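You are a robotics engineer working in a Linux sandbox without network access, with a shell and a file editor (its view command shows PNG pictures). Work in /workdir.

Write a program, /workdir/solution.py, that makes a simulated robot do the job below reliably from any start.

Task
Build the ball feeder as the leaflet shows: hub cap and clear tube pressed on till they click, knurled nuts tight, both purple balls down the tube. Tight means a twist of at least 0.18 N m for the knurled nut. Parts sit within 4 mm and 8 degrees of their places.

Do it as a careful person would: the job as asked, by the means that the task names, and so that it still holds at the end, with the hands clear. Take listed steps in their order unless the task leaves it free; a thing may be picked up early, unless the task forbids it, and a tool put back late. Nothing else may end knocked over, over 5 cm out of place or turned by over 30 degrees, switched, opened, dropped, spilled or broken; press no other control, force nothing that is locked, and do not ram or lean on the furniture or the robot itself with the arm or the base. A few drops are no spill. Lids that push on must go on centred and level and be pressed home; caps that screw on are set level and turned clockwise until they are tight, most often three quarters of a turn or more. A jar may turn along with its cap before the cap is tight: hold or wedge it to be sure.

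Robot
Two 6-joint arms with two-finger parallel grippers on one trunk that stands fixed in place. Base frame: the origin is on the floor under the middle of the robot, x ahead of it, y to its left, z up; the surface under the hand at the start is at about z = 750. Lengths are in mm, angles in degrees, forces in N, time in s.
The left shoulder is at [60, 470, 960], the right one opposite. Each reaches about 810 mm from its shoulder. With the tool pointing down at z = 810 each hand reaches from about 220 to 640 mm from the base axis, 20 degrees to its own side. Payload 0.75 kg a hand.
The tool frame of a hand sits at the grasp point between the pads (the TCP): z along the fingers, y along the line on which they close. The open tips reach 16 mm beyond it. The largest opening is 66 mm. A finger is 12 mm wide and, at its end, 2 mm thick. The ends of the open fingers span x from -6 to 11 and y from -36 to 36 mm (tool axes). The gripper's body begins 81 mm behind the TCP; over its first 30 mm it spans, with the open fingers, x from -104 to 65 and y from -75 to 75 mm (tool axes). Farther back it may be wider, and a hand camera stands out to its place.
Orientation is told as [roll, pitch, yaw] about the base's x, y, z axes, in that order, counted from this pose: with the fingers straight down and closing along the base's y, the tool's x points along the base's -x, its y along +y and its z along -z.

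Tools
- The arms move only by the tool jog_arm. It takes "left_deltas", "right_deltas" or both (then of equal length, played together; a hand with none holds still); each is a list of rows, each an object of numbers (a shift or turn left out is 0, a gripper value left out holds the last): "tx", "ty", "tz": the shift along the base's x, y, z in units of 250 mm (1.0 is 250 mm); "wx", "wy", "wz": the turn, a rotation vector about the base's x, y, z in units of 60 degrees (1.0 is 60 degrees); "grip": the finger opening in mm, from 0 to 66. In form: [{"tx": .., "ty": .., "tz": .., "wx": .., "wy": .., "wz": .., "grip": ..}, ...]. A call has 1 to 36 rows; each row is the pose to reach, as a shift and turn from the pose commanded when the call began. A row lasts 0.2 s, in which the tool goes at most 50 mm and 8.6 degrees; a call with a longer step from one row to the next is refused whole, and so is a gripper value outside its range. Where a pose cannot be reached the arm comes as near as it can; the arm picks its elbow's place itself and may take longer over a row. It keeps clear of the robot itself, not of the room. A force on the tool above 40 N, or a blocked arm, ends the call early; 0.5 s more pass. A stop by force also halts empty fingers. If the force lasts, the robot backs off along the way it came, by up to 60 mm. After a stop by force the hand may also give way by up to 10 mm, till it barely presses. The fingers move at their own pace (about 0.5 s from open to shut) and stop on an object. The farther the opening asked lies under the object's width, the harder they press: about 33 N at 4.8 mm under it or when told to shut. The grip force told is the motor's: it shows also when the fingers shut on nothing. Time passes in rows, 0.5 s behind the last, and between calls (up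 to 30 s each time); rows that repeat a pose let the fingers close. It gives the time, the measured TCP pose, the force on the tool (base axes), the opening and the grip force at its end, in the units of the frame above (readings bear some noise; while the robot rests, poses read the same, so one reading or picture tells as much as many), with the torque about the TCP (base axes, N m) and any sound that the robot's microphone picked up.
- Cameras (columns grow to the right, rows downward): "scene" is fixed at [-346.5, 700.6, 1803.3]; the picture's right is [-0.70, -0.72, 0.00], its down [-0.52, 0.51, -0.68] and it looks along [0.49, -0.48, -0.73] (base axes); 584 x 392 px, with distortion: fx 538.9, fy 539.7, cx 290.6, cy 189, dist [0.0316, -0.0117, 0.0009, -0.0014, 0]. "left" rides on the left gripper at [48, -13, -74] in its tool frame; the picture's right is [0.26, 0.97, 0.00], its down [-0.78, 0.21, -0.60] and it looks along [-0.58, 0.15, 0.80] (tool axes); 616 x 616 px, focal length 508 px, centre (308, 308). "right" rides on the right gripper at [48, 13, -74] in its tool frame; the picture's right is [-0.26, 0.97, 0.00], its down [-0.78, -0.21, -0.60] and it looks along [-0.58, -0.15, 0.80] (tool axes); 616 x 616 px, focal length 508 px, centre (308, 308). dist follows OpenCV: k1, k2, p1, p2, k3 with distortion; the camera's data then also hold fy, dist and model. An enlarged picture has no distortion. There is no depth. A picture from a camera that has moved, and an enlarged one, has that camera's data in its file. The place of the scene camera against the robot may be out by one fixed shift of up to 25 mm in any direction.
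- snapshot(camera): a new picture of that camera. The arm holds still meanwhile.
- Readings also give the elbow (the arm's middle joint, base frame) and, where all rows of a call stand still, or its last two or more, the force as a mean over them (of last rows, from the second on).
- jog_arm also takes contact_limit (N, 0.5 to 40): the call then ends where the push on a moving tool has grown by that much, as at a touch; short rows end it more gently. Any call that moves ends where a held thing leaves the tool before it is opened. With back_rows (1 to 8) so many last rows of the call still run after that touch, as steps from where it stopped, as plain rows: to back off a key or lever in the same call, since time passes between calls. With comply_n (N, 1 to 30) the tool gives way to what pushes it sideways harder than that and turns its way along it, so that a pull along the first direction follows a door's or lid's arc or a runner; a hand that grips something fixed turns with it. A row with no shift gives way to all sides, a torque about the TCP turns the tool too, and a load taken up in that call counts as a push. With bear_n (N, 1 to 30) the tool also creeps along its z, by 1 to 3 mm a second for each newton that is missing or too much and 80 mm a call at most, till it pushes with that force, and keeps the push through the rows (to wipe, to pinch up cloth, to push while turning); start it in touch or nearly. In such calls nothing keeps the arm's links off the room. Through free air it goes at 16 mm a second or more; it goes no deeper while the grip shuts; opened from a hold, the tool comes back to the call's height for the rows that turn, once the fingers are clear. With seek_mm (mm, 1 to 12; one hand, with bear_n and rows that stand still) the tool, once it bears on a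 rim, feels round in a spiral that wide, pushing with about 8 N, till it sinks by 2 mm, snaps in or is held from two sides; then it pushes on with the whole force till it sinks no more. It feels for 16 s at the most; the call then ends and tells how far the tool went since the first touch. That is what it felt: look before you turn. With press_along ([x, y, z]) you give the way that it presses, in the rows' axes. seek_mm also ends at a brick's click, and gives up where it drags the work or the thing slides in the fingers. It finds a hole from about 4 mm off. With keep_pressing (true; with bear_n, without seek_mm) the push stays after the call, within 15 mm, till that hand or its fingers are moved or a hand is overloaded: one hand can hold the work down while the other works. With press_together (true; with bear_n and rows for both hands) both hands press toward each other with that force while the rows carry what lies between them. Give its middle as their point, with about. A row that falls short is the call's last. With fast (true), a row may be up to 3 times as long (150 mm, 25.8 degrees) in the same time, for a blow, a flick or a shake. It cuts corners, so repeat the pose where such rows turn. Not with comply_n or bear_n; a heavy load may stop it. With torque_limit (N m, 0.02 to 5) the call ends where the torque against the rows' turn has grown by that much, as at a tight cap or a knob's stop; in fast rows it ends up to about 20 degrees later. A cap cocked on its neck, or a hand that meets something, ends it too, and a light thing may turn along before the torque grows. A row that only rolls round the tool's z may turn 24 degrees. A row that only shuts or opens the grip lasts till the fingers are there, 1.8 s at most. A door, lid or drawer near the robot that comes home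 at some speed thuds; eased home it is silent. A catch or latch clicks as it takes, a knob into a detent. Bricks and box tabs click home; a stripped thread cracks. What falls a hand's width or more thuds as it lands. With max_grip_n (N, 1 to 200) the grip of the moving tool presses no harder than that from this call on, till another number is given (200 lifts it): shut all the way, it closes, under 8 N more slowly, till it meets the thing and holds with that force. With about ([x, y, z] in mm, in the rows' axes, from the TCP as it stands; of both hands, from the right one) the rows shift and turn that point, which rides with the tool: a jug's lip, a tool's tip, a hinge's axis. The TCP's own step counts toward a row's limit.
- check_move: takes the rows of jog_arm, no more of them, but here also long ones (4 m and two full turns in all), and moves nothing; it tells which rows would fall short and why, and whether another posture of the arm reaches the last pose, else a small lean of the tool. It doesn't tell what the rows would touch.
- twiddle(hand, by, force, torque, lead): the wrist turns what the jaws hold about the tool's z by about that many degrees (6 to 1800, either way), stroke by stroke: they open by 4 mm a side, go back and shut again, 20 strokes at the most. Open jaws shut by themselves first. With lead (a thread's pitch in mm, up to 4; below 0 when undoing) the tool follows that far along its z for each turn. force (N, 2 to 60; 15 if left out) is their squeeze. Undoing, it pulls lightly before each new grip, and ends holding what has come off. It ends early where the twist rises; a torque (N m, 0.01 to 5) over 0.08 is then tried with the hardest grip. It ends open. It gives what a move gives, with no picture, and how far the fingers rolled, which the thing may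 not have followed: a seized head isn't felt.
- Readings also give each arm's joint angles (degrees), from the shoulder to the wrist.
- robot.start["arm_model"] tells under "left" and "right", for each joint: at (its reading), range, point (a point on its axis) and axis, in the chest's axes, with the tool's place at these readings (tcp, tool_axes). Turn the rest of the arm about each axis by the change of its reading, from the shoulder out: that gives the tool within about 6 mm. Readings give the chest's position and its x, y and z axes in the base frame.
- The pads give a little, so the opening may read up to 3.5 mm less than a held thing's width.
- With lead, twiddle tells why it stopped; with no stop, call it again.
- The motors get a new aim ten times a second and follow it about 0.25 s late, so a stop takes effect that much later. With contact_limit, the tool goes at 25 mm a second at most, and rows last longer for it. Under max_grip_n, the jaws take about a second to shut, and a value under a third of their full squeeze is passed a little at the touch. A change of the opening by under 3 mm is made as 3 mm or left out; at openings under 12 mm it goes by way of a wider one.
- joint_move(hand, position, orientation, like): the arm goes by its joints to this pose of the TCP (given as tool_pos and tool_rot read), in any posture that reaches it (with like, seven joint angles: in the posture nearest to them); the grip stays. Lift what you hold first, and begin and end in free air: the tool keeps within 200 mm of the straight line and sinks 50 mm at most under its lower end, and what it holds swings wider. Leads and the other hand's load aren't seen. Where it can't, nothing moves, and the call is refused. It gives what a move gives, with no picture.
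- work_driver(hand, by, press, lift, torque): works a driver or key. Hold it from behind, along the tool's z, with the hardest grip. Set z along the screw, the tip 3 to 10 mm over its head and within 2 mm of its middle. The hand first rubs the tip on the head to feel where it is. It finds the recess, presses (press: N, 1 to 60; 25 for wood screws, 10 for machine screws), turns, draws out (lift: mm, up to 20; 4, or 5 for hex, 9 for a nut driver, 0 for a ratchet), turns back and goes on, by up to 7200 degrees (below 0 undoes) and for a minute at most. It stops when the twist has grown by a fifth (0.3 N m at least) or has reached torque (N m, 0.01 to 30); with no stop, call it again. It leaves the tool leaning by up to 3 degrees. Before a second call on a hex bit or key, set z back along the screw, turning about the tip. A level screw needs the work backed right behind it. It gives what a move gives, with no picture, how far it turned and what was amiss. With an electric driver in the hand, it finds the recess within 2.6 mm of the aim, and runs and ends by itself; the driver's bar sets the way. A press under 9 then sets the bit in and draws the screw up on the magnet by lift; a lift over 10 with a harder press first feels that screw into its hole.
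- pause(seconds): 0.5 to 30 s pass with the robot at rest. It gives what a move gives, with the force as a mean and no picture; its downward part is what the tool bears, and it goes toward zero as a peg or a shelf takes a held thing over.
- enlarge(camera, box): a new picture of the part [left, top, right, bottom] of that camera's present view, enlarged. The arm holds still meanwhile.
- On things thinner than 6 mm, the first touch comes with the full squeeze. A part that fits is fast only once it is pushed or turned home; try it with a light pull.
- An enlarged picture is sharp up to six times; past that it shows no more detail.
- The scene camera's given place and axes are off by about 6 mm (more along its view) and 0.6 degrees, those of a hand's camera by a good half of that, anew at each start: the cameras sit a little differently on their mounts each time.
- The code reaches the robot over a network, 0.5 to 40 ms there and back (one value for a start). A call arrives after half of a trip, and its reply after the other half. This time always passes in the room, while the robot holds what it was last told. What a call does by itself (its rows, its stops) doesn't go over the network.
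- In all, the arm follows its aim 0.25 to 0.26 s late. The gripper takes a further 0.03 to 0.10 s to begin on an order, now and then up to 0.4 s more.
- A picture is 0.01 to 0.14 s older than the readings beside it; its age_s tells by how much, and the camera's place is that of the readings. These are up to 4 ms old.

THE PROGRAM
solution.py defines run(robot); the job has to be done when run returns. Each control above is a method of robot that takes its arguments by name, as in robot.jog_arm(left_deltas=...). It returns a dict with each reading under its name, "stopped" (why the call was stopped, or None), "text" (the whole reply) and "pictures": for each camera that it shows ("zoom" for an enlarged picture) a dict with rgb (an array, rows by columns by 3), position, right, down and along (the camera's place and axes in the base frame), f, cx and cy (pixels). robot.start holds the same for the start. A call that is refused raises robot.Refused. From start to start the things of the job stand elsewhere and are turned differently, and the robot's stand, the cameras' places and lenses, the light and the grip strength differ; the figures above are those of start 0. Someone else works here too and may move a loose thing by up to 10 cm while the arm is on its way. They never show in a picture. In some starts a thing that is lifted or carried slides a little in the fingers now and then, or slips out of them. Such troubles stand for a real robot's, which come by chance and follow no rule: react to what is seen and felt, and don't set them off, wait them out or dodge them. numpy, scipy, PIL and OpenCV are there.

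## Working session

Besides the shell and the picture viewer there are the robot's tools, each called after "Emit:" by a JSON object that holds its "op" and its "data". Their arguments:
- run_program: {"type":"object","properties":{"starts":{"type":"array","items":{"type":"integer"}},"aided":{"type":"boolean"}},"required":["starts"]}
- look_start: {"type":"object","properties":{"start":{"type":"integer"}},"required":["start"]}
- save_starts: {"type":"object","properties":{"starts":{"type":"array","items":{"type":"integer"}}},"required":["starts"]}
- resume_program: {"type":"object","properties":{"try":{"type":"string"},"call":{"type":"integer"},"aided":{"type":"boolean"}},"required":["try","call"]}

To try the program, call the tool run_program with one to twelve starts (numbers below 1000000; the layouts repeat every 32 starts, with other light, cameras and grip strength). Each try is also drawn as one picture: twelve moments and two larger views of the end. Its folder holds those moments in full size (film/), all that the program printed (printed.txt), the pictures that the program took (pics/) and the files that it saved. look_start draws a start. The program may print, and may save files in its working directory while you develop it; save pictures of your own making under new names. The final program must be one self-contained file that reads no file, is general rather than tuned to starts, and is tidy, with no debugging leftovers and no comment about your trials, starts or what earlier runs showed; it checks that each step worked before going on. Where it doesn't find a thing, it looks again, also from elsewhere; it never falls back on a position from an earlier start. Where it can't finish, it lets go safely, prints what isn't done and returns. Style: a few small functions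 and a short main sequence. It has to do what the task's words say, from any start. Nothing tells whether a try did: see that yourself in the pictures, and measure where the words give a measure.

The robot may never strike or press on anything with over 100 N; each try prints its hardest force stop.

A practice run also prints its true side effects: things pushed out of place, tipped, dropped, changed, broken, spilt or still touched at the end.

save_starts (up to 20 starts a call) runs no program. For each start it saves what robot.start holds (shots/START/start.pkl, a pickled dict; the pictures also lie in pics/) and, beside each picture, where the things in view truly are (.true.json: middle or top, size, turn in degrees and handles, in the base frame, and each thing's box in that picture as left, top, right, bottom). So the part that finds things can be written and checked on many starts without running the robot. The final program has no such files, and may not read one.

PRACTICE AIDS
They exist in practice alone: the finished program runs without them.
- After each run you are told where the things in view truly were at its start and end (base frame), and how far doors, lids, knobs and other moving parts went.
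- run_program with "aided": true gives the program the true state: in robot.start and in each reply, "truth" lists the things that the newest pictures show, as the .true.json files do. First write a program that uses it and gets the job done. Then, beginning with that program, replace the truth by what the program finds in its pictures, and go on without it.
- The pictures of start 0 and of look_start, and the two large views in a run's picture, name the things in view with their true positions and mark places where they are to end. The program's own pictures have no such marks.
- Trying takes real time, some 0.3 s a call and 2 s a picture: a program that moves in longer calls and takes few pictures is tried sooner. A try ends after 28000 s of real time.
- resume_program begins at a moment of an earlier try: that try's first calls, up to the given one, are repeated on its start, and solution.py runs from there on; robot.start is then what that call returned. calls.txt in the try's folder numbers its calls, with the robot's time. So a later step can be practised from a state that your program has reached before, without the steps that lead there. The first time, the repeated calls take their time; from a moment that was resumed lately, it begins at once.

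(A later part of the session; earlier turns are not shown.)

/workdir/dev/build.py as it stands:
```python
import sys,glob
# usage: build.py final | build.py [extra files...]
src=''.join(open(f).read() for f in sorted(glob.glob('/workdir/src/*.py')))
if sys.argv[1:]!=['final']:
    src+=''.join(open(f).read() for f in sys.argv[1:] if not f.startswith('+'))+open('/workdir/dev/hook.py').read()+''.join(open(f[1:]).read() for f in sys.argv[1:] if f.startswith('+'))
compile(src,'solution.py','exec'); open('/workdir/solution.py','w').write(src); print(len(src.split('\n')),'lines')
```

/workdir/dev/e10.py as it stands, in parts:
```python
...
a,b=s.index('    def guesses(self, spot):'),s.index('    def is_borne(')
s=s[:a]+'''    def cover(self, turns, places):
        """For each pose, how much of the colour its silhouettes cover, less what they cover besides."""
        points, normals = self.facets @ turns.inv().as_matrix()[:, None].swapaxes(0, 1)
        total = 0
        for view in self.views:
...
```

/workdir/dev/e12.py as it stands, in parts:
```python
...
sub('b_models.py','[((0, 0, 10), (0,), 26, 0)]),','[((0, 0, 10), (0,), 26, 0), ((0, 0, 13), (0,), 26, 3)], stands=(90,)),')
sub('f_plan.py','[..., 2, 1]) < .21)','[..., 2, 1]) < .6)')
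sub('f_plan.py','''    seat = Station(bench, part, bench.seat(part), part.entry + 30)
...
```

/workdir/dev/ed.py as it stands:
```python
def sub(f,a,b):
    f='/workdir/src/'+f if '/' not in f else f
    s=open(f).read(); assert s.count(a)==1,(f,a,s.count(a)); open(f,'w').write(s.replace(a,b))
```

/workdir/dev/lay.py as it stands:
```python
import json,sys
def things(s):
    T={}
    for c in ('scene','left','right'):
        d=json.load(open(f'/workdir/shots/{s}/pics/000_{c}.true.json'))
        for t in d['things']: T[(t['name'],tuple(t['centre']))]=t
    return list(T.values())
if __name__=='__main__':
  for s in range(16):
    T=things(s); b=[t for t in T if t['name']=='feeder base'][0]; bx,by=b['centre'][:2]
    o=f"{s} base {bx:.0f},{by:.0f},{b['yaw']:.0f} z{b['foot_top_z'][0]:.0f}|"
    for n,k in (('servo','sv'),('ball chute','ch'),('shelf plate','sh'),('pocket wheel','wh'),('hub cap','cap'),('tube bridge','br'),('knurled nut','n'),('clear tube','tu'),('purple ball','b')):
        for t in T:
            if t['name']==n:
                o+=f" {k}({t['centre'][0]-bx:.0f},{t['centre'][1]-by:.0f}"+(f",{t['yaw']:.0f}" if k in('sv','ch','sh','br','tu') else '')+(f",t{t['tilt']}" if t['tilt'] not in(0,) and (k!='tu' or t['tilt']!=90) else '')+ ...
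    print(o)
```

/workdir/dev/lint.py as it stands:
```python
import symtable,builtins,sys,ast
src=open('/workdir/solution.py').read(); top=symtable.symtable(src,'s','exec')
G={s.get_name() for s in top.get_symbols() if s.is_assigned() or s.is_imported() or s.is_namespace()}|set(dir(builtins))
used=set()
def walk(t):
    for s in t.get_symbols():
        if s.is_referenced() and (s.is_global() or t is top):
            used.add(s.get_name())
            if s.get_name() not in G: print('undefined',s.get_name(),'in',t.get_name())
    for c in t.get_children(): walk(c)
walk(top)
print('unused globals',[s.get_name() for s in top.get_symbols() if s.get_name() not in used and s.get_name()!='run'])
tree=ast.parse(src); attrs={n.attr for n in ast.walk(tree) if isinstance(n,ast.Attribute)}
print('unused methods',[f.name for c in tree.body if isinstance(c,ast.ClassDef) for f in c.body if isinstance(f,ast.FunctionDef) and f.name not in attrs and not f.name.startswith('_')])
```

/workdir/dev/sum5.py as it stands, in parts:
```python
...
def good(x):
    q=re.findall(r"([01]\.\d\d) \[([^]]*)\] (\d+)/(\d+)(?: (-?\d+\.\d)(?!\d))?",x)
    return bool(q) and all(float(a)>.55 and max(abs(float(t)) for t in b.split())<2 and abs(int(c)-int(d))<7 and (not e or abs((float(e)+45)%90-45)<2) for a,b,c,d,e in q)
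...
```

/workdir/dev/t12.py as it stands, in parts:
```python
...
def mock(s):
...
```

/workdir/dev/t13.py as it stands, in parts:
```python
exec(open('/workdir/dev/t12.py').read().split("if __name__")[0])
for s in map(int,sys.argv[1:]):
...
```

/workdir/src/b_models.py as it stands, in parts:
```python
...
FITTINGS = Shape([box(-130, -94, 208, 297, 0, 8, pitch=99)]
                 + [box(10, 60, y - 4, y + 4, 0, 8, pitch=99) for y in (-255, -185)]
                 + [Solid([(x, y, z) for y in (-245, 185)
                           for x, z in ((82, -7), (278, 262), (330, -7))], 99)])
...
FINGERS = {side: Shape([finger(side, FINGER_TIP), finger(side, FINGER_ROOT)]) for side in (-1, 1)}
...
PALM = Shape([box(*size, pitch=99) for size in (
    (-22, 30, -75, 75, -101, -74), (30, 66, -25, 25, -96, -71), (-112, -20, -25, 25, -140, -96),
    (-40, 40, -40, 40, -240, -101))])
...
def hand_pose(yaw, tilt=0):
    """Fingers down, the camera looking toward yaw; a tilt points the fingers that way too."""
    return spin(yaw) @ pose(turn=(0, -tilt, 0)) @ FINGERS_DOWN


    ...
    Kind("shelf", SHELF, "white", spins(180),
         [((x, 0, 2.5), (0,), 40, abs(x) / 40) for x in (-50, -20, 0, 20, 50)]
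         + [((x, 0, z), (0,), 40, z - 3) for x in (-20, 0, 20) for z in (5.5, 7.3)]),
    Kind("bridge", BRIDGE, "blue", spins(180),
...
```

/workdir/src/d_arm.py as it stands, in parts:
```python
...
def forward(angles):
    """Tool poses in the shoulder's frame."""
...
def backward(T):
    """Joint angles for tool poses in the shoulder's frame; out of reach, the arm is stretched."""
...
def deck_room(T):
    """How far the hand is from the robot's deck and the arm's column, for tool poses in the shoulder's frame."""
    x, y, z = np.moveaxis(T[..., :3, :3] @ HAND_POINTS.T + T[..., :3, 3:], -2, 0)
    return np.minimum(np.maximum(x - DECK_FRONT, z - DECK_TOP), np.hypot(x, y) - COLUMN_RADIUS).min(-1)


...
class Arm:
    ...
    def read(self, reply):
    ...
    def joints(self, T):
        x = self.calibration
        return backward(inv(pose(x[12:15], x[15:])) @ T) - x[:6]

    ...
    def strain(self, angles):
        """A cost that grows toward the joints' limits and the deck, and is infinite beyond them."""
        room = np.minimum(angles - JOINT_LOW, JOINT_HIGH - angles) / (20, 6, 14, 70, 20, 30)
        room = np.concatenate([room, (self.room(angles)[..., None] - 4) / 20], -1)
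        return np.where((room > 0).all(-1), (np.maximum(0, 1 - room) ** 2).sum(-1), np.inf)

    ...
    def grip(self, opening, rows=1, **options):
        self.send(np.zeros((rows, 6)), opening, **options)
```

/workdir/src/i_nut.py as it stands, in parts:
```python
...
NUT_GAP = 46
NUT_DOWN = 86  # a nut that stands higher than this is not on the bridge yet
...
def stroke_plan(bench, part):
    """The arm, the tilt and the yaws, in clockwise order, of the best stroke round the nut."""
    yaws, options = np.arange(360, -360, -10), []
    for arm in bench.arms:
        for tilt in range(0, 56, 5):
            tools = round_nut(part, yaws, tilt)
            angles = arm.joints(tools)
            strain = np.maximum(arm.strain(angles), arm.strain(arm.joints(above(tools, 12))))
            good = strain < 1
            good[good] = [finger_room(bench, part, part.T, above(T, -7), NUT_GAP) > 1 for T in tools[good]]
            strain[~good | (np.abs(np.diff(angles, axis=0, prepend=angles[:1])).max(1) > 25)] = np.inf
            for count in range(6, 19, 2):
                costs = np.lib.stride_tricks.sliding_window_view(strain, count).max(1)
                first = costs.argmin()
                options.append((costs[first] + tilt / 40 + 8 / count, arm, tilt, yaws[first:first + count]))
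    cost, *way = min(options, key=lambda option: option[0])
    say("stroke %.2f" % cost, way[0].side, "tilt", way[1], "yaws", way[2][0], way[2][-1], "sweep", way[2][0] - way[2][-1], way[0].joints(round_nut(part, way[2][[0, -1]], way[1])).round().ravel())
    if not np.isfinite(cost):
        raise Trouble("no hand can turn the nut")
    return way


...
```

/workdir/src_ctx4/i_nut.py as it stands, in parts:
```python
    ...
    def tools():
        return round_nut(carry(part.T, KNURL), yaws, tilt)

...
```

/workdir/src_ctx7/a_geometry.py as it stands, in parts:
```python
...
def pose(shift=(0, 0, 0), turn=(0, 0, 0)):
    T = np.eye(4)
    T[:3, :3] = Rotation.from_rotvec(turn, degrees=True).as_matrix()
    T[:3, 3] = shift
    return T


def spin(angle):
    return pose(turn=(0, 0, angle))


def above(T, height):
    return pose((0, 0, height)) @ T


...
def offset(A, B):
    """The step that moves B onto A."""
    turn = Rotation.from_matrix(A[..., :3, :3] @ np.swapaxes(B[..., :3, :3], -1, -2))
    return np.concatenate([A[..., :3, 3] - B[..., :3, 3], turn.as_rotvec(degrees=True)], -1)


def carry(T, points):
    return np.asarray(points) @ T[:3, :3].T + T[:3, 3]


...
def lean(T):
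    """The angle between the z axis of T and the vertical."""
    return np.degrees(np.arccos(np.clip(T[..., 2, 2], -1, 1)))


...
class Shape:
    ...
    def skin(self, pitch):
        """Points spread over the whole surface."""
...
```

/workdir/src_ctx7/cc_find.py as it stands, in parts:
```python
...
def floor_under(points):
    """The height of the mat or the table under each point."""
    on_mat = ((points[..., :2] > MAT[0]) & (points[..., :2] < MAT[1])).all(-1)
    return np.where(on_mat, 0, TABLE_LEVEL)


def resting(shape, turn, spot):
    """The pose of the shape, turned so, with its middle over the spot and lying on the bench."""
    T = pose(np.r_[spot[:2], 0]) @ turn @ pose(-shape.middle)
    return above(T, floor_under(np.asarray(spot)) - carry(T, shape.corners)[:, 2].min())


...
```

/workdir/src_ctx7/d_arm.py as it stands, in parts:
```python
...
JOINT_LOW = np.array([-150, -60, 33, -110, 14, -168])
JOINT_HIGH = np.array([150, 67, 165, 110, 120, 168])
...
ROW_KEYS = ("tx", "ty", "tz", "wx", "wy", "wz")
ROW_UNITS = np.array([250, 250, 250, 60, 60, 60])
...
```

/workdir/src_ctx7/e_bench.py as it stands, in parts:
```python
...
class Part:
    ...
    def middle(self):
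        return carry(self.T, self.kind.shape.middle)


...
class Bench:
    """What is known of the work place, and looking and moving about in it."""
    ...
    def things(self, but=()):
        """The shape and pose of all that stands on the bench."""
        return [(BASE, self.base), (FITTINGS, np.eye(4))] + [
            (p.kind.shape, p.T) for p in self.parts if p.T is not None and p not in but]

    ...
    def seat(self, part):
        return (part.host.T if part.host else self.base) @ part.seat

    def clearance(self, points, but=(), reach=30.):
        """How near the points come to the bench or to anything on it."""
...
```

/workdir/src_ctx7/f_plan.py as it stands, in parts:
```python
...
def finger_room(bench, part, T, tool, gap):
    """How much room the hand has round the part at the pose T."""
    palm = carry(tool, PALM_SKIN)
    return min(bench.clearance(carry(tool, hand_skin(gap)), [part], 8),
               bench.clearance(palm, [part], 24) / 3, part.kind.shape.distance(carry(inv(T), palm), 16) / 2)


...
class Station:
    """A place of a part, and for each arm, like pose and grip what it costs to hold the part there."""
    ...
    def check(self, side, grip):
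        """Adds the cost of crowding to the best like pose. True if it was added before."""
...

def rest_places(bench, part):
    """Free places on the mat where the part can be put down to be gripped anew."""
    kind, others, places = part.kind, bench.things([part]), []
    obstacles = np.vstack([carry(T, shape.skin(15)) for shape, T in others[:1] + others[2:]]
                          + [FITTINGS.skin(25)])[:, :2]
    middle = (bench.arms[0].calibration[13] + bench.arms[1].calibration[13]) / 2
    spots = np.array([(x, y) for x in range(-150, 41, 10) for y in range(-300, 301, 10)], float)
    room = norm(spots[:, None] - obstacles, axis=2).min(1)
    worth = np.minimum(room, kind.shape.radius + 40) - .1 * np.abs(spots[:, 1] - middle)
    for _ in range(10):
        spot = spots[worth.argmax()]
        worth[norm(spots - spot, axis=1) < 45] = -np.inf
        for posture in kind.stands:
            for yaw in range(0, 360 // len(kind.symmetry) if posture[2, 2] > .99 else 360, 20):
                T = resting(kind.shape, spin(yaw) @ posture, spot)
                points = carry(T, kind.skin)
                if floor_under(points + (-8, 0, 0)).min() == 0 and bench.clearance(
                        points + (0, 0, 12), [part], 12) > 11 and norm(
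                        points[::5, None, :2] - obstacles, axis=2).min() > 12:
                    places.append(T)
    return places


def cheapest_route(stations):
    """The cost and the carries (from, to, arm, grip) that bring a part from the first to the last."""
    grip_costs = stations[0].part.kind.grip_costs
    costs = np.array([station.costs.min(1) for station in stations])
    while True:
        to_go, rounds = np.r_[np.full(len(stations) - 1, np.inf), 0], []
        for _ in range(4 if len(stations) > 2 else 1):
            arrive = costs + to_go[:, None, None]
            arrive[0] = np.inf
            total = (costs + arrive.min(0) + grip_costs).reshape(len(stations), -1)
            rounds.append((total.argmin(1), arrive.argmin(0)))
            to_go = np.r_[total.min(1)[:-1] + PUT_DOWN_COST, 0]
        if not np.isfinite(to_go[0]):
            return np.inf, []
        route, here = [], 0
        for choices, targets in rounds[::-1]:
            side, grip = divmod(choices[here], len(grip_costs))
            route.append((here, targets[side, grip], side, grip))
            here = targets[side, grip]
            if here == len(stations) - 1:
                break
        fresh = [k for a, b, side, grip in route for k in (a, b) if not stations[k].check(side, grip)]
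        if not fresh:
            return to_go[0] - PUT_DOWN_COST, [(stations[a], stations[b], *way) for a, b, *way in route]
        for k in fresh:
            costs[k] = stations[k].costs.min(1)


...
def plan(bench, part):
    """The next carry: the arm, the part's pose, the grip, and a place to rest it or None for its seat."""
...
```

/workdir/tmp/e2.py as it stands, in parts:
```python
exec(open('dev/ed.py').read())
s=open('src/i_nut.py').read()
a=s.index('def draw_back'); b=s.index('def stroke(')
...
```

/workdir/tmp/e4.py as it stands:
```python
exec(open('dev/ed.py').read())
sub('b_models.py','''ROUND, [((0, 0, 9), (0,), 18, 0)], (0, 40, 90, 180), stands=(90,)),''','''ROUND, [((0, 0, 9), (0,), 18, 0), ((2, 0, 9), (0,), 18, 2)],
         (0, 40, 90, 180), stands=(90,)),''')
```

```bash
cd /workdir && export OMP_NUM_THREADS=1; cat > dev/t27.py <<'E'
# planner on recombined layouts: other base place, random calibration error, lying parts turned at random
import sys; A=sys.argv[1:]; sys.argv=['x']
exec(open('/workdir/dev/t12.py').read())
OUT=[]
def say(*a): OUT.append(' '.join(map(str,a)))
for k in range(int(A[0]),int(A[1])):
    rng=np.random.default_rng(k); s=k%16; bench=mock(s)
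    o=np.array([rng.choice([390,390,440,490,540,540]),rng.choice([-140,-90,-40,10,60]),757])
    for arm in bench.arms:
        arm.calibration[12:15]=arm.shoulder-o; arm.calibration[:6]=rng.uniform(-3,3,6)
    for p in bench.parts:
        if p.name in('tube','cap','servo','chute'):
            m=p.middle; p.T=pose(m)@spin(rng.uniform(0,360))@pose(-m)@p.T
        if p.name=='ball' and -135<p.middle[0]<-90 and 200<p.middle[1]<305: p.T=above(p.T,8)
    for p in bench.parts:
        try:
            plan(bench,p)
            if float(OUT[-1].split()[3])>11: print(k,o[:2],p.middle.round(),round(lean(p.T)),OUT[-1].replace('array','')[5:200])
        except Trouble as e: print(k,o[:2],p.middle.round(),round(lean(p.T)),'!!',e)
        p.T=bench.seat(p); p.mounted=p.placed=True
        if p.name=='ball': p.T=None
        if p.name=='nut':
            p.T=above(p.T,-6.5)
            try:
                stroke_plan(bench,p)
                if float(OUT[-1].split()[1])>2.8: print(k,o[:2],OUT[-1][:60])
            except Trouble as e: print(k,o[:2],'!!',e)
    sys.stdout.flush()
E
time timeout 560 python3 dev/t27.py 0 64
```

```text
0 [540  10] !! no hand can turn the nut
0 [540  10] !! no hand can turn the nut
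2 [540 -90] !! no hand can turn the nut
2 [540 -90] stroke 3.44 right tilt 45 yaws 110 60 sweep 50 [ 20.  64.  3
3 [ 540 -140] !! no hand can turn the nut
4 [540  60] [  35. -220.   10.] 0 !! no way to carry the shelf
4 [540  60] !! no hand can turn the nut
4 [540  60] !! no hand can turn the nut
5 [540  60] [  35. -220.   10.] 0 !! no way to carry the shelf
5 [540  60] !! no hand can turn the nut
5 [540  60] !! no hand can turn the nut
7 [540  10] [ -47. -335.   18.] 0 bridge cost 11.1 [('right', 2, 'tilts', [0, 0], ([-100., -170.,    0.])), ('left', 4, 'tilts', [40, 40], ([32.,  0., 56.]))]
7 [540  10] !! no hand can turn the nut
7 [540  10] !! no hand can turn the nut
8 [540 -90] !! no hand can turn the nut
8 [540 -90] stroke 3.31 right tilt 40 yaws -250 -300 sweep 50 [ 20.  64.
8 [540 -90] [ 52. 181.   9.] 0 ball cost 12.7 [('left', 0, 'tilts', [20, 20], ([-150.,   90.,   -0.])), ('right', 0, 'tilts', [25, 25], ([ 32.,   0., 136.]))]
10 [540  60] [  35. -220.   10.] 0 !! no way to carry the shelf
10 [540  60] !! no hand can turn the nut
10 [540  60] !! no hand can turn the nut
12 [490 -90] !! no hand can turn the nut
13 [540  60] [  35. -220.   10.] 0 !! no way to carry the shelf
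13 [540  60] [ -38. -220.   18.] 0 bridge cost 11.1 [('right', 2, 'tilts', [0, 0], ([ -90., -240.,    0.])), ('left', 4, 'tilts', [40, 40], ([32.,  0., 56.]))]
13 [540  60] !! no hand can turn the nut
13 [540  60] !! no hand can turn the nut
14 [390  60] [-163.  354.    2.] 93 cap cost 21.3 [('left', 1, 'tilts', [20, 5], ([-127.,   99.,    9.])), ('left', 0, 'tilts', [10, 80], ([ 0.,  0., 87.]))]
15 [540  10] !! no hand can turn the nut
15 [540  10] !! no hand can turn the nut
16 [490 -40] !! no hand can turn the nut
17 [540  60] [  35. -220.   10.] 0 !! no way to carry the shelf
17 [540  60] !! no hand can turn the nut
17 [540  60] !! no hand can turn the nut
18 [540 -90] !! no hand can turn the nut
18 [540 -90] stroke 2.91 right tilt 40 yaws -250 -300 sweep 50 [ 19.  62.
19 [490 -40] !! no hand can turn the nut
20 [540 -90] !! no hand can turn the nut
20 [540 -90] stroke 3.14 right tilt 40 yaws -250 -300 sweep 50 [ 16.  60.
20 [540 -90] [ 60. 121.   9.] 0 ball cost 14.7 [('left', 0, 'tilts', [35, 35], ([-150.,   90.,   -0.])), ('right', 0, 'tilts', [25, 25], ([ 32.,   0., 136.]))]
22 [540 -90] !! no hand can turn the nut
22 [540 -90] !! no hand can turn the nut
26 [540 -40] !! no hand can turn the nut
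26 [540 -40] !! no hand can turn the nut
27 [390  10] [-167.  275.   38.] 0 !! no way to carry the servo
28 [490  60] !! no hand can turn the nut
29 [ 540 -140] !! no hand can turn the nut
30 [390 -90] [-163.  354.    2.] 93 cap cost 18.0 [('left', 1, 'tilts', [10, 0], ([ 16., 194.,   9.])), ('right', 0, 'tilts', [30, 60], ([ 0.,  0., 87.]))]
31 [490  60] !! no hand can turn the nut
32 [ 540 -140] !! no hand can turn the nut
33 [540 -40] !! no hand can turn the nut
33 [540 -40] !! no hand can turn the nut
37 [390  10] [-138. -309.   13.] 90 tube cost 12.0 [('right', 1, 'tilts', [32, 65], ([32.,  0., 84.]))]
39 [540 -40] !! no hand can turn the nut
39 [540 -40] !! no hand can turn the nut
41 [490  60] !! no hand can turn the nut
44 [ 540 -140] !! no hand can turn the nut
45 [540 -40] !! no hand can turn the nut
45 [540 -40] !! no hand can turn the nut
real	9m20.030s
user	8m15.700s
sys	0m1.556s
```

```bash
cd /workdir && export OMP_NUM_THREADS=1; cat > tmp/e5.py <<'E'
exec(open('dev/ed.py').read())
sub('i_nut.py','''            good[good] = [finger_room(bench, part, part.T, above(T, -7), NUT_GAP) > 1 for T in tools[good]]
''','''            lowest = above(tools[good], NUT_DOWN - 3 - part.T[2, 3])
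            good[good] = [finger_room(bench, part, part.T, T, NUT_GAP) > 1 for T in lowest]
''')
s=open('dev/t27.py').read()
s=s.replace("for k in range(int(A[0]),int(A[1])):\n    rng","def setup(k):\n    rng").replace("    for p in bench.parts:\n        try:\n            plan","    return bench,o\nfor k in (range(int(A[0]),int(A[1])) if len(A)>1 else ()):\n    bench,o=setup(k)\n    for p in bench.parts:\n        try:\n            plan")
open('dev/t27.py','w').write(s)
E
python3 tmp/e5.py; cat > tmp/t.py <<'E'
import sys; sys.argv=['x']
exec(open('/workdir/dev/t27.py').read())
bench,o=setup(4); print([a.calibration[:6] for a in bench.arms])
for p in bench.parts[:2]: p.T=bench.seat(p); p.mounted=p.placed=True
p=bench.parts[2]
def show(st):
    c=st.costs.min(1); out=[]
    for side in (0,1):
        for g in np.argsort(c[side])[:60]:
            if np.isfinite(c[side,g]):
                st.check(side,g); x=st.costs[side,:,g].min()
                if np.isfinite(x): out.append('%s g%d t%d %.1f'%('LR'[side],g//72,g%72*5-180,x))
    print(st.T[:3,3].round(),len(out),out[:14],out[-5:])
show(Station(bench,p,p.T)); show(Station(bench,p,bench.seat(p),p.entry+30))
R=rest_places(bench,p); print(len(R))
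for T in R[::3]: show(Station(bench,p,T,rest=True))
bench,o=setup(27); print([a.calibration[:6] for a in bench.arms]); p=bench.parts[0]; print(p.T)
show(Station(bench,p,p.T)); show(Station(bench,p,bench.seat(p),p.entry+30)); print(len(rest_places(bench,p)))
E
python3 tmp/t.py | cut -c1-330
```

```text
[array([ 0.07,  2.86, -2.51,  0.64, -0.74,  1.81]), array([-1.95,  2.23,  0.26,  2.41, -0.14, -0.42])]
[  35. -220.    8.] 60 ['R g0 t5 1.2', 'R g4 t-5 0.9', 'R g9 t-10 0.9', 'R g0 t10 1.2', 'R g10 t-10 0.7', 'R g3 t-10 1.9', 'R g4 t-10 0.9', 'R g1 t10 1.1', 'R g5 t10 0.7', 'R g6 t10 0.5', 'R g4 t0 1.1', 'R g5 t15 0.9', 'R g7 t-15 0.1', 'R g1 t15 1.2'] ['R g7 t25 0.3', 'R g6 t-25 0.8', 'R g6 t25 0.8', 'R g5 t-25 1.3', 'R g5 t25 1
[32.  0. 51.] 10 ['L g4 t-30 0.4', 'L g0 t30 0.5', 'L g4 t-25 0.5', 'L g0 t35 0.6', 'L g4 t-35 0.6', 'L g0 t25 0.8', 'L g0 t40 0.8', 'L g4 t-40 0.8', 'L g0 t45 1.0', 'L g4 t-45 1.0'] ['L g0 t25 0.8', 'L g0 t40 0.8', 'L g4 t-40 0.8', 'L g0 t45 1.0', 'L g4 t-45 1.0']
15
[-10. 180.   0.] 60 ['L g9 t0 0.2', 'L g8 t0 0.2', 'L g7 t0 0.2', 'L g6 t0 0.2', 'L g5 t0 0.2', 'L g10 t0 0.2', 'L g8 t-5 0.2', 'L g9 t5 0.3', 'L g7 t5 0.3', 'L g10 t-5 0.1', 'L g5 t5 0.3', 'L g5 t-5 0.2', 'L g6 t5 0.3', 'L g8 t5 0.3'] ['L g6 t-40 6.1', 'L g8 t40 6.2', 'L g6 t40 6.2', 'L g8 t-40 6.2', 'L g10 t-40 6.2']
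[-10. 180.   0.] 60 ['L g9 t0 0.0', 'L g8 t0 0.0', 'L g7 t0 0.0', 'L g6 t0 0.0', 'L g5 t0 0.0', 'L g10 t0 0.0', 'L g8 t-5 0.0', 'L g9 t5 0.0', 'L g7 t5 0.0', 'L g6 t5 0.0', 'L g5 t5 0.0', 'L g5 t-5 0.0', 'L g6 t-5 0.0', 'L g8 t5 0.0'] ['L g6 t40 0.8', 'L g8 t-40 0.8', 'L g6 t-40 0.8', 'L g8 t40 0.8', 'L g10 t40 0.8']
[ -60. -190.    0.] 58 ['L g6 t40 5.9', 'R g9 t0 0.0', 'R g8 t0 0.0', 'R g7 t0 0.0', 'R g6 t0 0.0', 'R g5 t0 0.0', 'R g10 t0 0.0', 'R g8 t-5 0.0', 'R g9 t5 0.0', 'R g7 t5 0.0', 'R g6 t5 0.0', 'R g5 t5 0.0', 'R g5 t-5 0.0', 'R g6 t-5 0.0'] ['R g10 t35 0.8', 'R g6 t40 5.5', 'R g8 t40 5.5', 'R g6 t-40 1.9', 'R g10 t40 1.5']
[-50. 150.   0.] 60 ['L g9 t0 0.0', 'L g8 t0 0.0', 'L g7 t0 0.0', 'L g6 t0 0.0', 'L g5 t0 0.0', 'L g10 t0 0.0', 'L g8 t-5 0.0', 'L g9 t5 0.0', 'L g7 t5 0.0', 'L g6 t5 0.0', 'L g5 t5 0.0', 'L g5 t-5 0.0', 'L g6 t-5 0.0', 'L g8 t5 0.0'] ['L g10 t40 0.8', 'L g10 t-40 5.4', 'L g6 t40 5.5', 'L g8 t40 0.9', 'L g8 t-40 1.0']
[-10. 230.   0.] 60 ['L g9 t0 0.0', 'L g8 t0 0.0', 'L g7 t0 0.0', 'L g6 t0 0.0', 'L g5 t0 0.0', 'L g10 t0 0.0', 'L g8 t-5 0.0', 'L g9 t5 0.0', 'L g7 t5 0.0', 'L g6 t5 0.0', 'L g5 t5 0.0', 'L g5 t-5 0.0', 'L g6 t-5 0.0', 'L g8 t5 0.0'] ['L g10 t-40 5.5', 'L g8 t40 5.5', 'L g8 t-40 5.5', 'L g10 t40 2.3', 'L g6 t-40 5.5']Traceback (most recent call last):
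  File "/workdir/tmp/t.py", line 17, in <module>
    bench,o=setup(27); print([a.calibration[:6] for a in bench.arms]); p=bench.parts[0]; print(p.T)
            ~~~~~^^^^
  File "<string>", line 7, in setup
  File "<string>", line 7, in mock
TypeError: 'list' object is not callable
```

```bash
cd /workdir && export OMP_NUM_THREADS=1; cat > tmp/e6.py <<'E'
exec(open('dev/ed.py').read())
sub('b_models.py','''         [((x, 0, 2.5), (0,), 40, abs(x) / 40) for x in (-50, -20, 0, 20, 50)]
         + [((x, 0, z), (0,), 40, z - 3) for x in (-20, 0, 20) for z in (5.5, 7.3)]),''','''         [((x, 0, z), (0,), 40, abs(x) / 40 + z - 2.5)
          for x in (-50, -20, 0, 20, 50) for z in (2.5, 5.5, 7.3)]),''')
sub('f_plan.py','''    for _ in range(10):
        spot = spots[worth.argmax()]
        worth[norm(spots - spot, axis=1) < 45] = -np.inf
''','''    while len({*map(tuple, np.round([carry(T, kind.shape.middle)[:2] for T in places]))}) < 12:
        spot = spots[worth.argmax()]
        if worth.max() == -np.inf:
            break
        worth[norm(spots - spot, axis=1) < 45] = -np.inf
''')
E
cat > tmp/e6b.py <<'E'
exec(open('dev/ed.py').read())
s=open('src/f_plan.py').read()
a=s.index('def rest_places'); b=s.index('def cheapest_route')
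s=s[:a]+'''def rest_places(bench, part):
    """Free places on the mat where the part can be put down to be gripped anew."""
    kind, others, groups = part.kind, bench.things([part]), []
    obstacles = np.vstack([carry(T, shape.skin(15)) for shape, T in others[:1] + others[2:]]
                          + [FITTINGS.skin(25)])[:, :2]
    middle = (bench.arms[0].calibration[13] + bench.arms[1].calibration[13]) / 2
    spots = np.array([(x, y) for x in range(-150, 41, 10) for y in range(-300, 301, 10)], float)
    room = norm(spots[:, None] - obstacles, axis=2).min(1)
    worth = np.where(room > 20, np.minimum(room, 60) - .1 * np.abs(spots[:, 1] - middle), -np.inf)
    turns = [spin(yaw) @ posture for posture in kind.stands
             for yaw in range(0, 360 // len(kind.symmetry) if posture[2, 2] > .99 else 360, 20)]

    def free(T):
        points = carry(T, kind.skin)
        return (floor_under(points + (-8, 0, 0)).min() == 0
                and bench.clearance(points + (0, 0, 12), [part], 12) > 11
                and norm(points[::5, None, :2] - obstacles, axis=2).min() > 12)

    while sum(map(bool, groups)) < 10 and np.isfinite(worth.max()):
        spot = spots[worth.argmax()]
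        worth[norm(spots - spot, axis=1) < 45] = -np.inf
        groups.append(list(filter(free, (resting(kind.shape, turn, spot) for turn in turns))))
    return sum(groups, [])


'''+s[b:]
open('src/f_plan.py','w').write(s)
E
python3 tmp/e6.py; python3 tmp/e6b.py; sed -i 's/^R=rest_places(bench,p); print(len(R))/RR=rest_places(bench,p); print(len(RR)); plan(bench,p); print(OUT[-1])/; /^for T in R/d' tmp/t.py; python3 tmp/t.py | cut -c1-330 | tail -9
```

```text
plan shelf cost 43.6 [('right', 8, 'tilts', [10, 10], array([ -60., -190.,    0.])), ('left', 5, 'tilts', [40, 40], array([-30., 190.,   0.])), ('left', 14, 'tilts', [25, 25], array([32.,  0., 51.]))]
[array([-1.12, -2.27, -1.06,  2.59,  1.74, -2.94]), array([-1.81, -1.24,  2.66, -0.58, -1.91,  2.16])]
[[  -0.57    0.82    0.   -167.  ]
 [  -0.82   -0.57    0.    275.  ]
 [   0.      0.      1.      0.  ]
 [   0.      0.      0.      1.  ]]
[-167.  275.    0.] 0 [] []
[ 0. 10. 18.] 105 ['L g0 t0 0.0', 'L g1 t0 0.0', 'L g3 t0 0.1', 'L g0 t5 0.0', 'L g4 t5 0.0', 'L g2 t5 0.1', 'L g7 t-5 0.0', 'L g5 t5 0.0', 'L g1 t-5 0.0', 'L g3 t-5 0.1', 'L g6 t-5 0.0', 'L g2 t0 0.2', 'L g6 t0 0.0', 'L g7 t0 0.0'] ['R g1 t35 4.6', 'R g5 t5 0.6', 'R g1 t5 0.6', 'R g5 t40 0.8', 'R g7 t-40 0.8']
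131
```

```bash
cd /workdir && export OMP_NUM_THREADS=1; cat > tmp/t.py <<'E'
import sys; sys.argv=['x']
exec(open('/workdir/dev/t27.py').read())
bench,o=setup(27); p=bench.parts[0]; arm=bench.arms[0]
for g in range(8):
  for t in (-30,-15,0,15,30):
    T=p.T@p.kind.grips[g*72+(t+180)//5]; q=arm.joints(T); q2=arm.joints(T@pose((0,0,-70)))
    print(g,t,q.round(),'room %.0f %.0f'%(deck_room(forward(q)),deck_room(forward(q+arm.calibration[:6]))),'| %.0f'%arm.room(q2),q2[2].round(),'%.1f'%arm.strain(q), 'fr %.1f'%finger_room(bench,p,p.T,T,p.kind.widths[g*72]+7))
E
python3 tmp/t.py
```

```text
0 -30 [-69.  19. 134.  28.  51.  33.] room -35 -24 | -7 128.0 inf fr 8.0
0 -15 [-60.  12. 140.  18.  39.  49.] room -25 -14 | 2 135.0 inf fr 8.0
0 0 [-48.   8. 143.  -3.  30.  78.] room -17 -7 | 6 139.0 inf fr 8.0
0 15 [-35.   8. 145. -31.  31. 116.] room -13 -2 | 17 142.0 inf fr 8.0
0 30 [-23.  13. 145. -50.  40. 144.] room -8 -1 | 28 141.0 inf fr 8.0
1 -30 [-22.  14. 145. -50.  40. -35.] room -5 -0 | 23 141.0 inf fr 8.0
1 -15 [-34.   9. 145. -31.  31. -63.] room -10 -5 | 17 142.0 inf fr 8.0
1 0 [ -47.    8.  144.   -3.   30. -100.] room -17 -8 | 7 140.0 inf fr 8.0
1 15 [ -58.   11.  140.   19.   38. -130.] room -22 -13 | 2 135.0 inf fr 8.0
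1 30 [ -68.   18.  135.   29.   51. -146.] room -30 -19 | -7 129.0 inf fr 8.0
2 -30 [-70.  20. 133.  28.  51.  33.] room -35 -24 | -7 127.0 inf fr 8.0
2 -15 [-61.  13. 139.  18.  39.  48.] room -25 -14 | 2 134.0 inf fr 8.0
2 0 [-50.   8. 143.  -3.  30.  76.] room -18 -7 | 6 139.0 inf fr 8.0
2 15 [-37.   8. 145. -32.  30. 114.] room -13 -6 | 12 142.0 inf fr 8.0
2 30 [-25.  13. 145. -52.  39. 143.] room -11 -1 | 23 142.0 inf fr 8.0
3 -30 [-24.  14. 145. -51.  39. -35.] room -9 -5 | 19 141.0 inf fr 8.0
3 -15 [-36.   9. 145. -32.  30. -64.] room -14 -8 | 12 142.0 inf fr 8.0
3 0 [ -49.    8.  143.   -3.   30. -102.] room -18 -13 | 6 139.0 inf fr 8.0
3 15 [ -60.   12.  140.   18.   39. -131.] room -24 -17 | 2 134.0 inf fr 8.0
3 30 [ -69.   19.  134.   28.   51. -146.] room -30 -21 | -7 128.0 inf fr 8.0
4 -30 [-70.  17. 133.  26.  55.  35.] room -16 -5 | 12 126.0 inf fr 8.0
4 -15 [-62.   9. 138.  16.  43.  50.] room -10 -2 | 20 132.0 inf fr 8.0
4 0 [-50.   4. 142.  -3.  35.  76.] room -6 -1 | 25 137.0 inf fr 8.0
4 15 [-38.   4. 145. -29.  34. 110.] room -1 2 | 23 140.0 inf fr 8.0
4 30 [-26.   9. 145. -48.  42. 138.] room -2 4 | 23 141.0 inf fr 8.0
5 -30 [-45.  23. 120.  -9.  67.  -5.] room 3 10 | 34 110.0 inf fr 8.0
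5 -15 [-47.  14. 131.  -7.  52.  -7.] room -2 5 | 24 123.0 inf fr 8.0
5 0 [-50.   5. 142.  -3.  35. -13.] room -8 3 | 25 137.0 inf fr 8.0
5 15 [-54.  -2. 152.  13.  17. -32.] room -13 -1 | 21 150.0 inf fr 8.0
5 30 [ -61.   -3.  162.  100.   12. -125.] room -21 -7 | -25 163.0 inf fr 8.0
6 -30 [-24.  10. 145. -48.  42. -40.] room -6 -1 | 23 140.0 inf fr 8.0
6 -15 [-36.   5. 145. -29.  34. -69.] room -7 -4 | 23 140.0 inf fr 8.0
6 0 [ -49.    4.  143.   -3.   35. -103.] room -11 -6 | 25 137.0 inf fr 8.0
6 15 [ -60.    8.  139.   16.   43. -129.] room -15 -7 | 20 133.0 inf fr 8.0
6 30 [ -69.   16.  134.   26.   55. -144.] room -19 -9 | 12 126.0 inf fr 8.0
7 -30 [-62.  -3. 164. 105.  13.  50.] room -19 -5 | -32 164.0 inf fr 8.0
7 -15 [-55.  -2. 154.  15.  17. 146.] room -6 3 | 1 151.0 inf fr 8.0
7 0 [-50.   4. 143.  -3.  35. 166.] room 0 6 | 25 138.0 inf fr 8.0
7 15 [-47.  12. 132.  -7.  52. 172.] room 3 9 | 24 124.0 inf fr 8.0
7 30 [-45.  22. 122.  -9.  67. 175.] room 3 10 | 34 111.0 inf fr 8.0
```

```bash
cd /workdir && export OMP_NUM_THREADS=1; cat > dev/x_probe.py <<'E'

def _room(T, gap):
    P = np.vstack([PALM.corners] + [(FINGERS[1].skin(18) + (0, gap / 2, 0)) * (1, k, 1) for k in (-1, 1)])
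    x, y, z = carry(T, P).T
    return np.maximum(x - 123, z + 127).min()
def _probe(bench):
    rng = np.random.default_rng(1); out = []
    for arm in bench.arms: arm.grip(24, 2)
    for k in range(240):
        arm = bench.arms[k % 2]
        while True:
            x, y, z = rng.uniform(125, 185), rng.uniform(150, 330) * -arm.sign, rng.uniform(-200, -150)
            T = pose((x, y, z)) @ hand_pose(rng.uniform(-180, 180), rng.uniform(-25, 25)); q = backward(T)
            if (q > JOINT_LOW).all() and (q < JOINT_HIGH).all() and -14 < _room(T, 24) < 8 and _room(T, 66) < -8: break
        P0 = forward(arm.angles); via = q.copy(); via[1:3] = (5, 95); via[4] = 80
        path = forward(np.vstack([np.linspace(arm.angles, via, 4)[1:], np.linspace(via, q, 4)[1:]]))
        rows = [dict(zip(ROW_KEYS, (s / ROW_UNITS).tolist())) for s in offset(path, P0)]
        try: text = bench.robot._r.check_move(**{arm.side + '_deltas': rows})['text']
        except Exception as e: text = 'ERR ' + str(e)
        out.append((arm.side, q, text, _room(T, 24), _room(T, 66)))
    _pk.dump(out, open('probe.pkl', 'wb'))
_full = _run
def _run(robot):
    if abs(robot.start['left_tool_pos'][0] - 318.6) + abs(robot.start['left_tool_pos'][1] - 153.1) < .2: return _probe(Bench(robot))
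    _full(robot)
E
python3 dev/lint.py; python3 dev/build.py +dev/x_probe.py; python3 dev/t12.py 0 2 6 7 11 12 14 | grep -E '!!|start|s$' | tr '\n' ' '
```

```text
unused globals ['FINGER_ROOT', '_os', '_TRUTH', '_keep', 'a', 'b']
unused methods []
2000 lines
start 0    3.3s    1.2s start 2    1.1s    1.2s    1.1s start 6    2.2s    1.8s start 7    1.3s    2.3s start 11    1.5s    1.6s start 12    2.9s    1.6s    1.0s start 14    1.9s    9.0s    2.0s 
```

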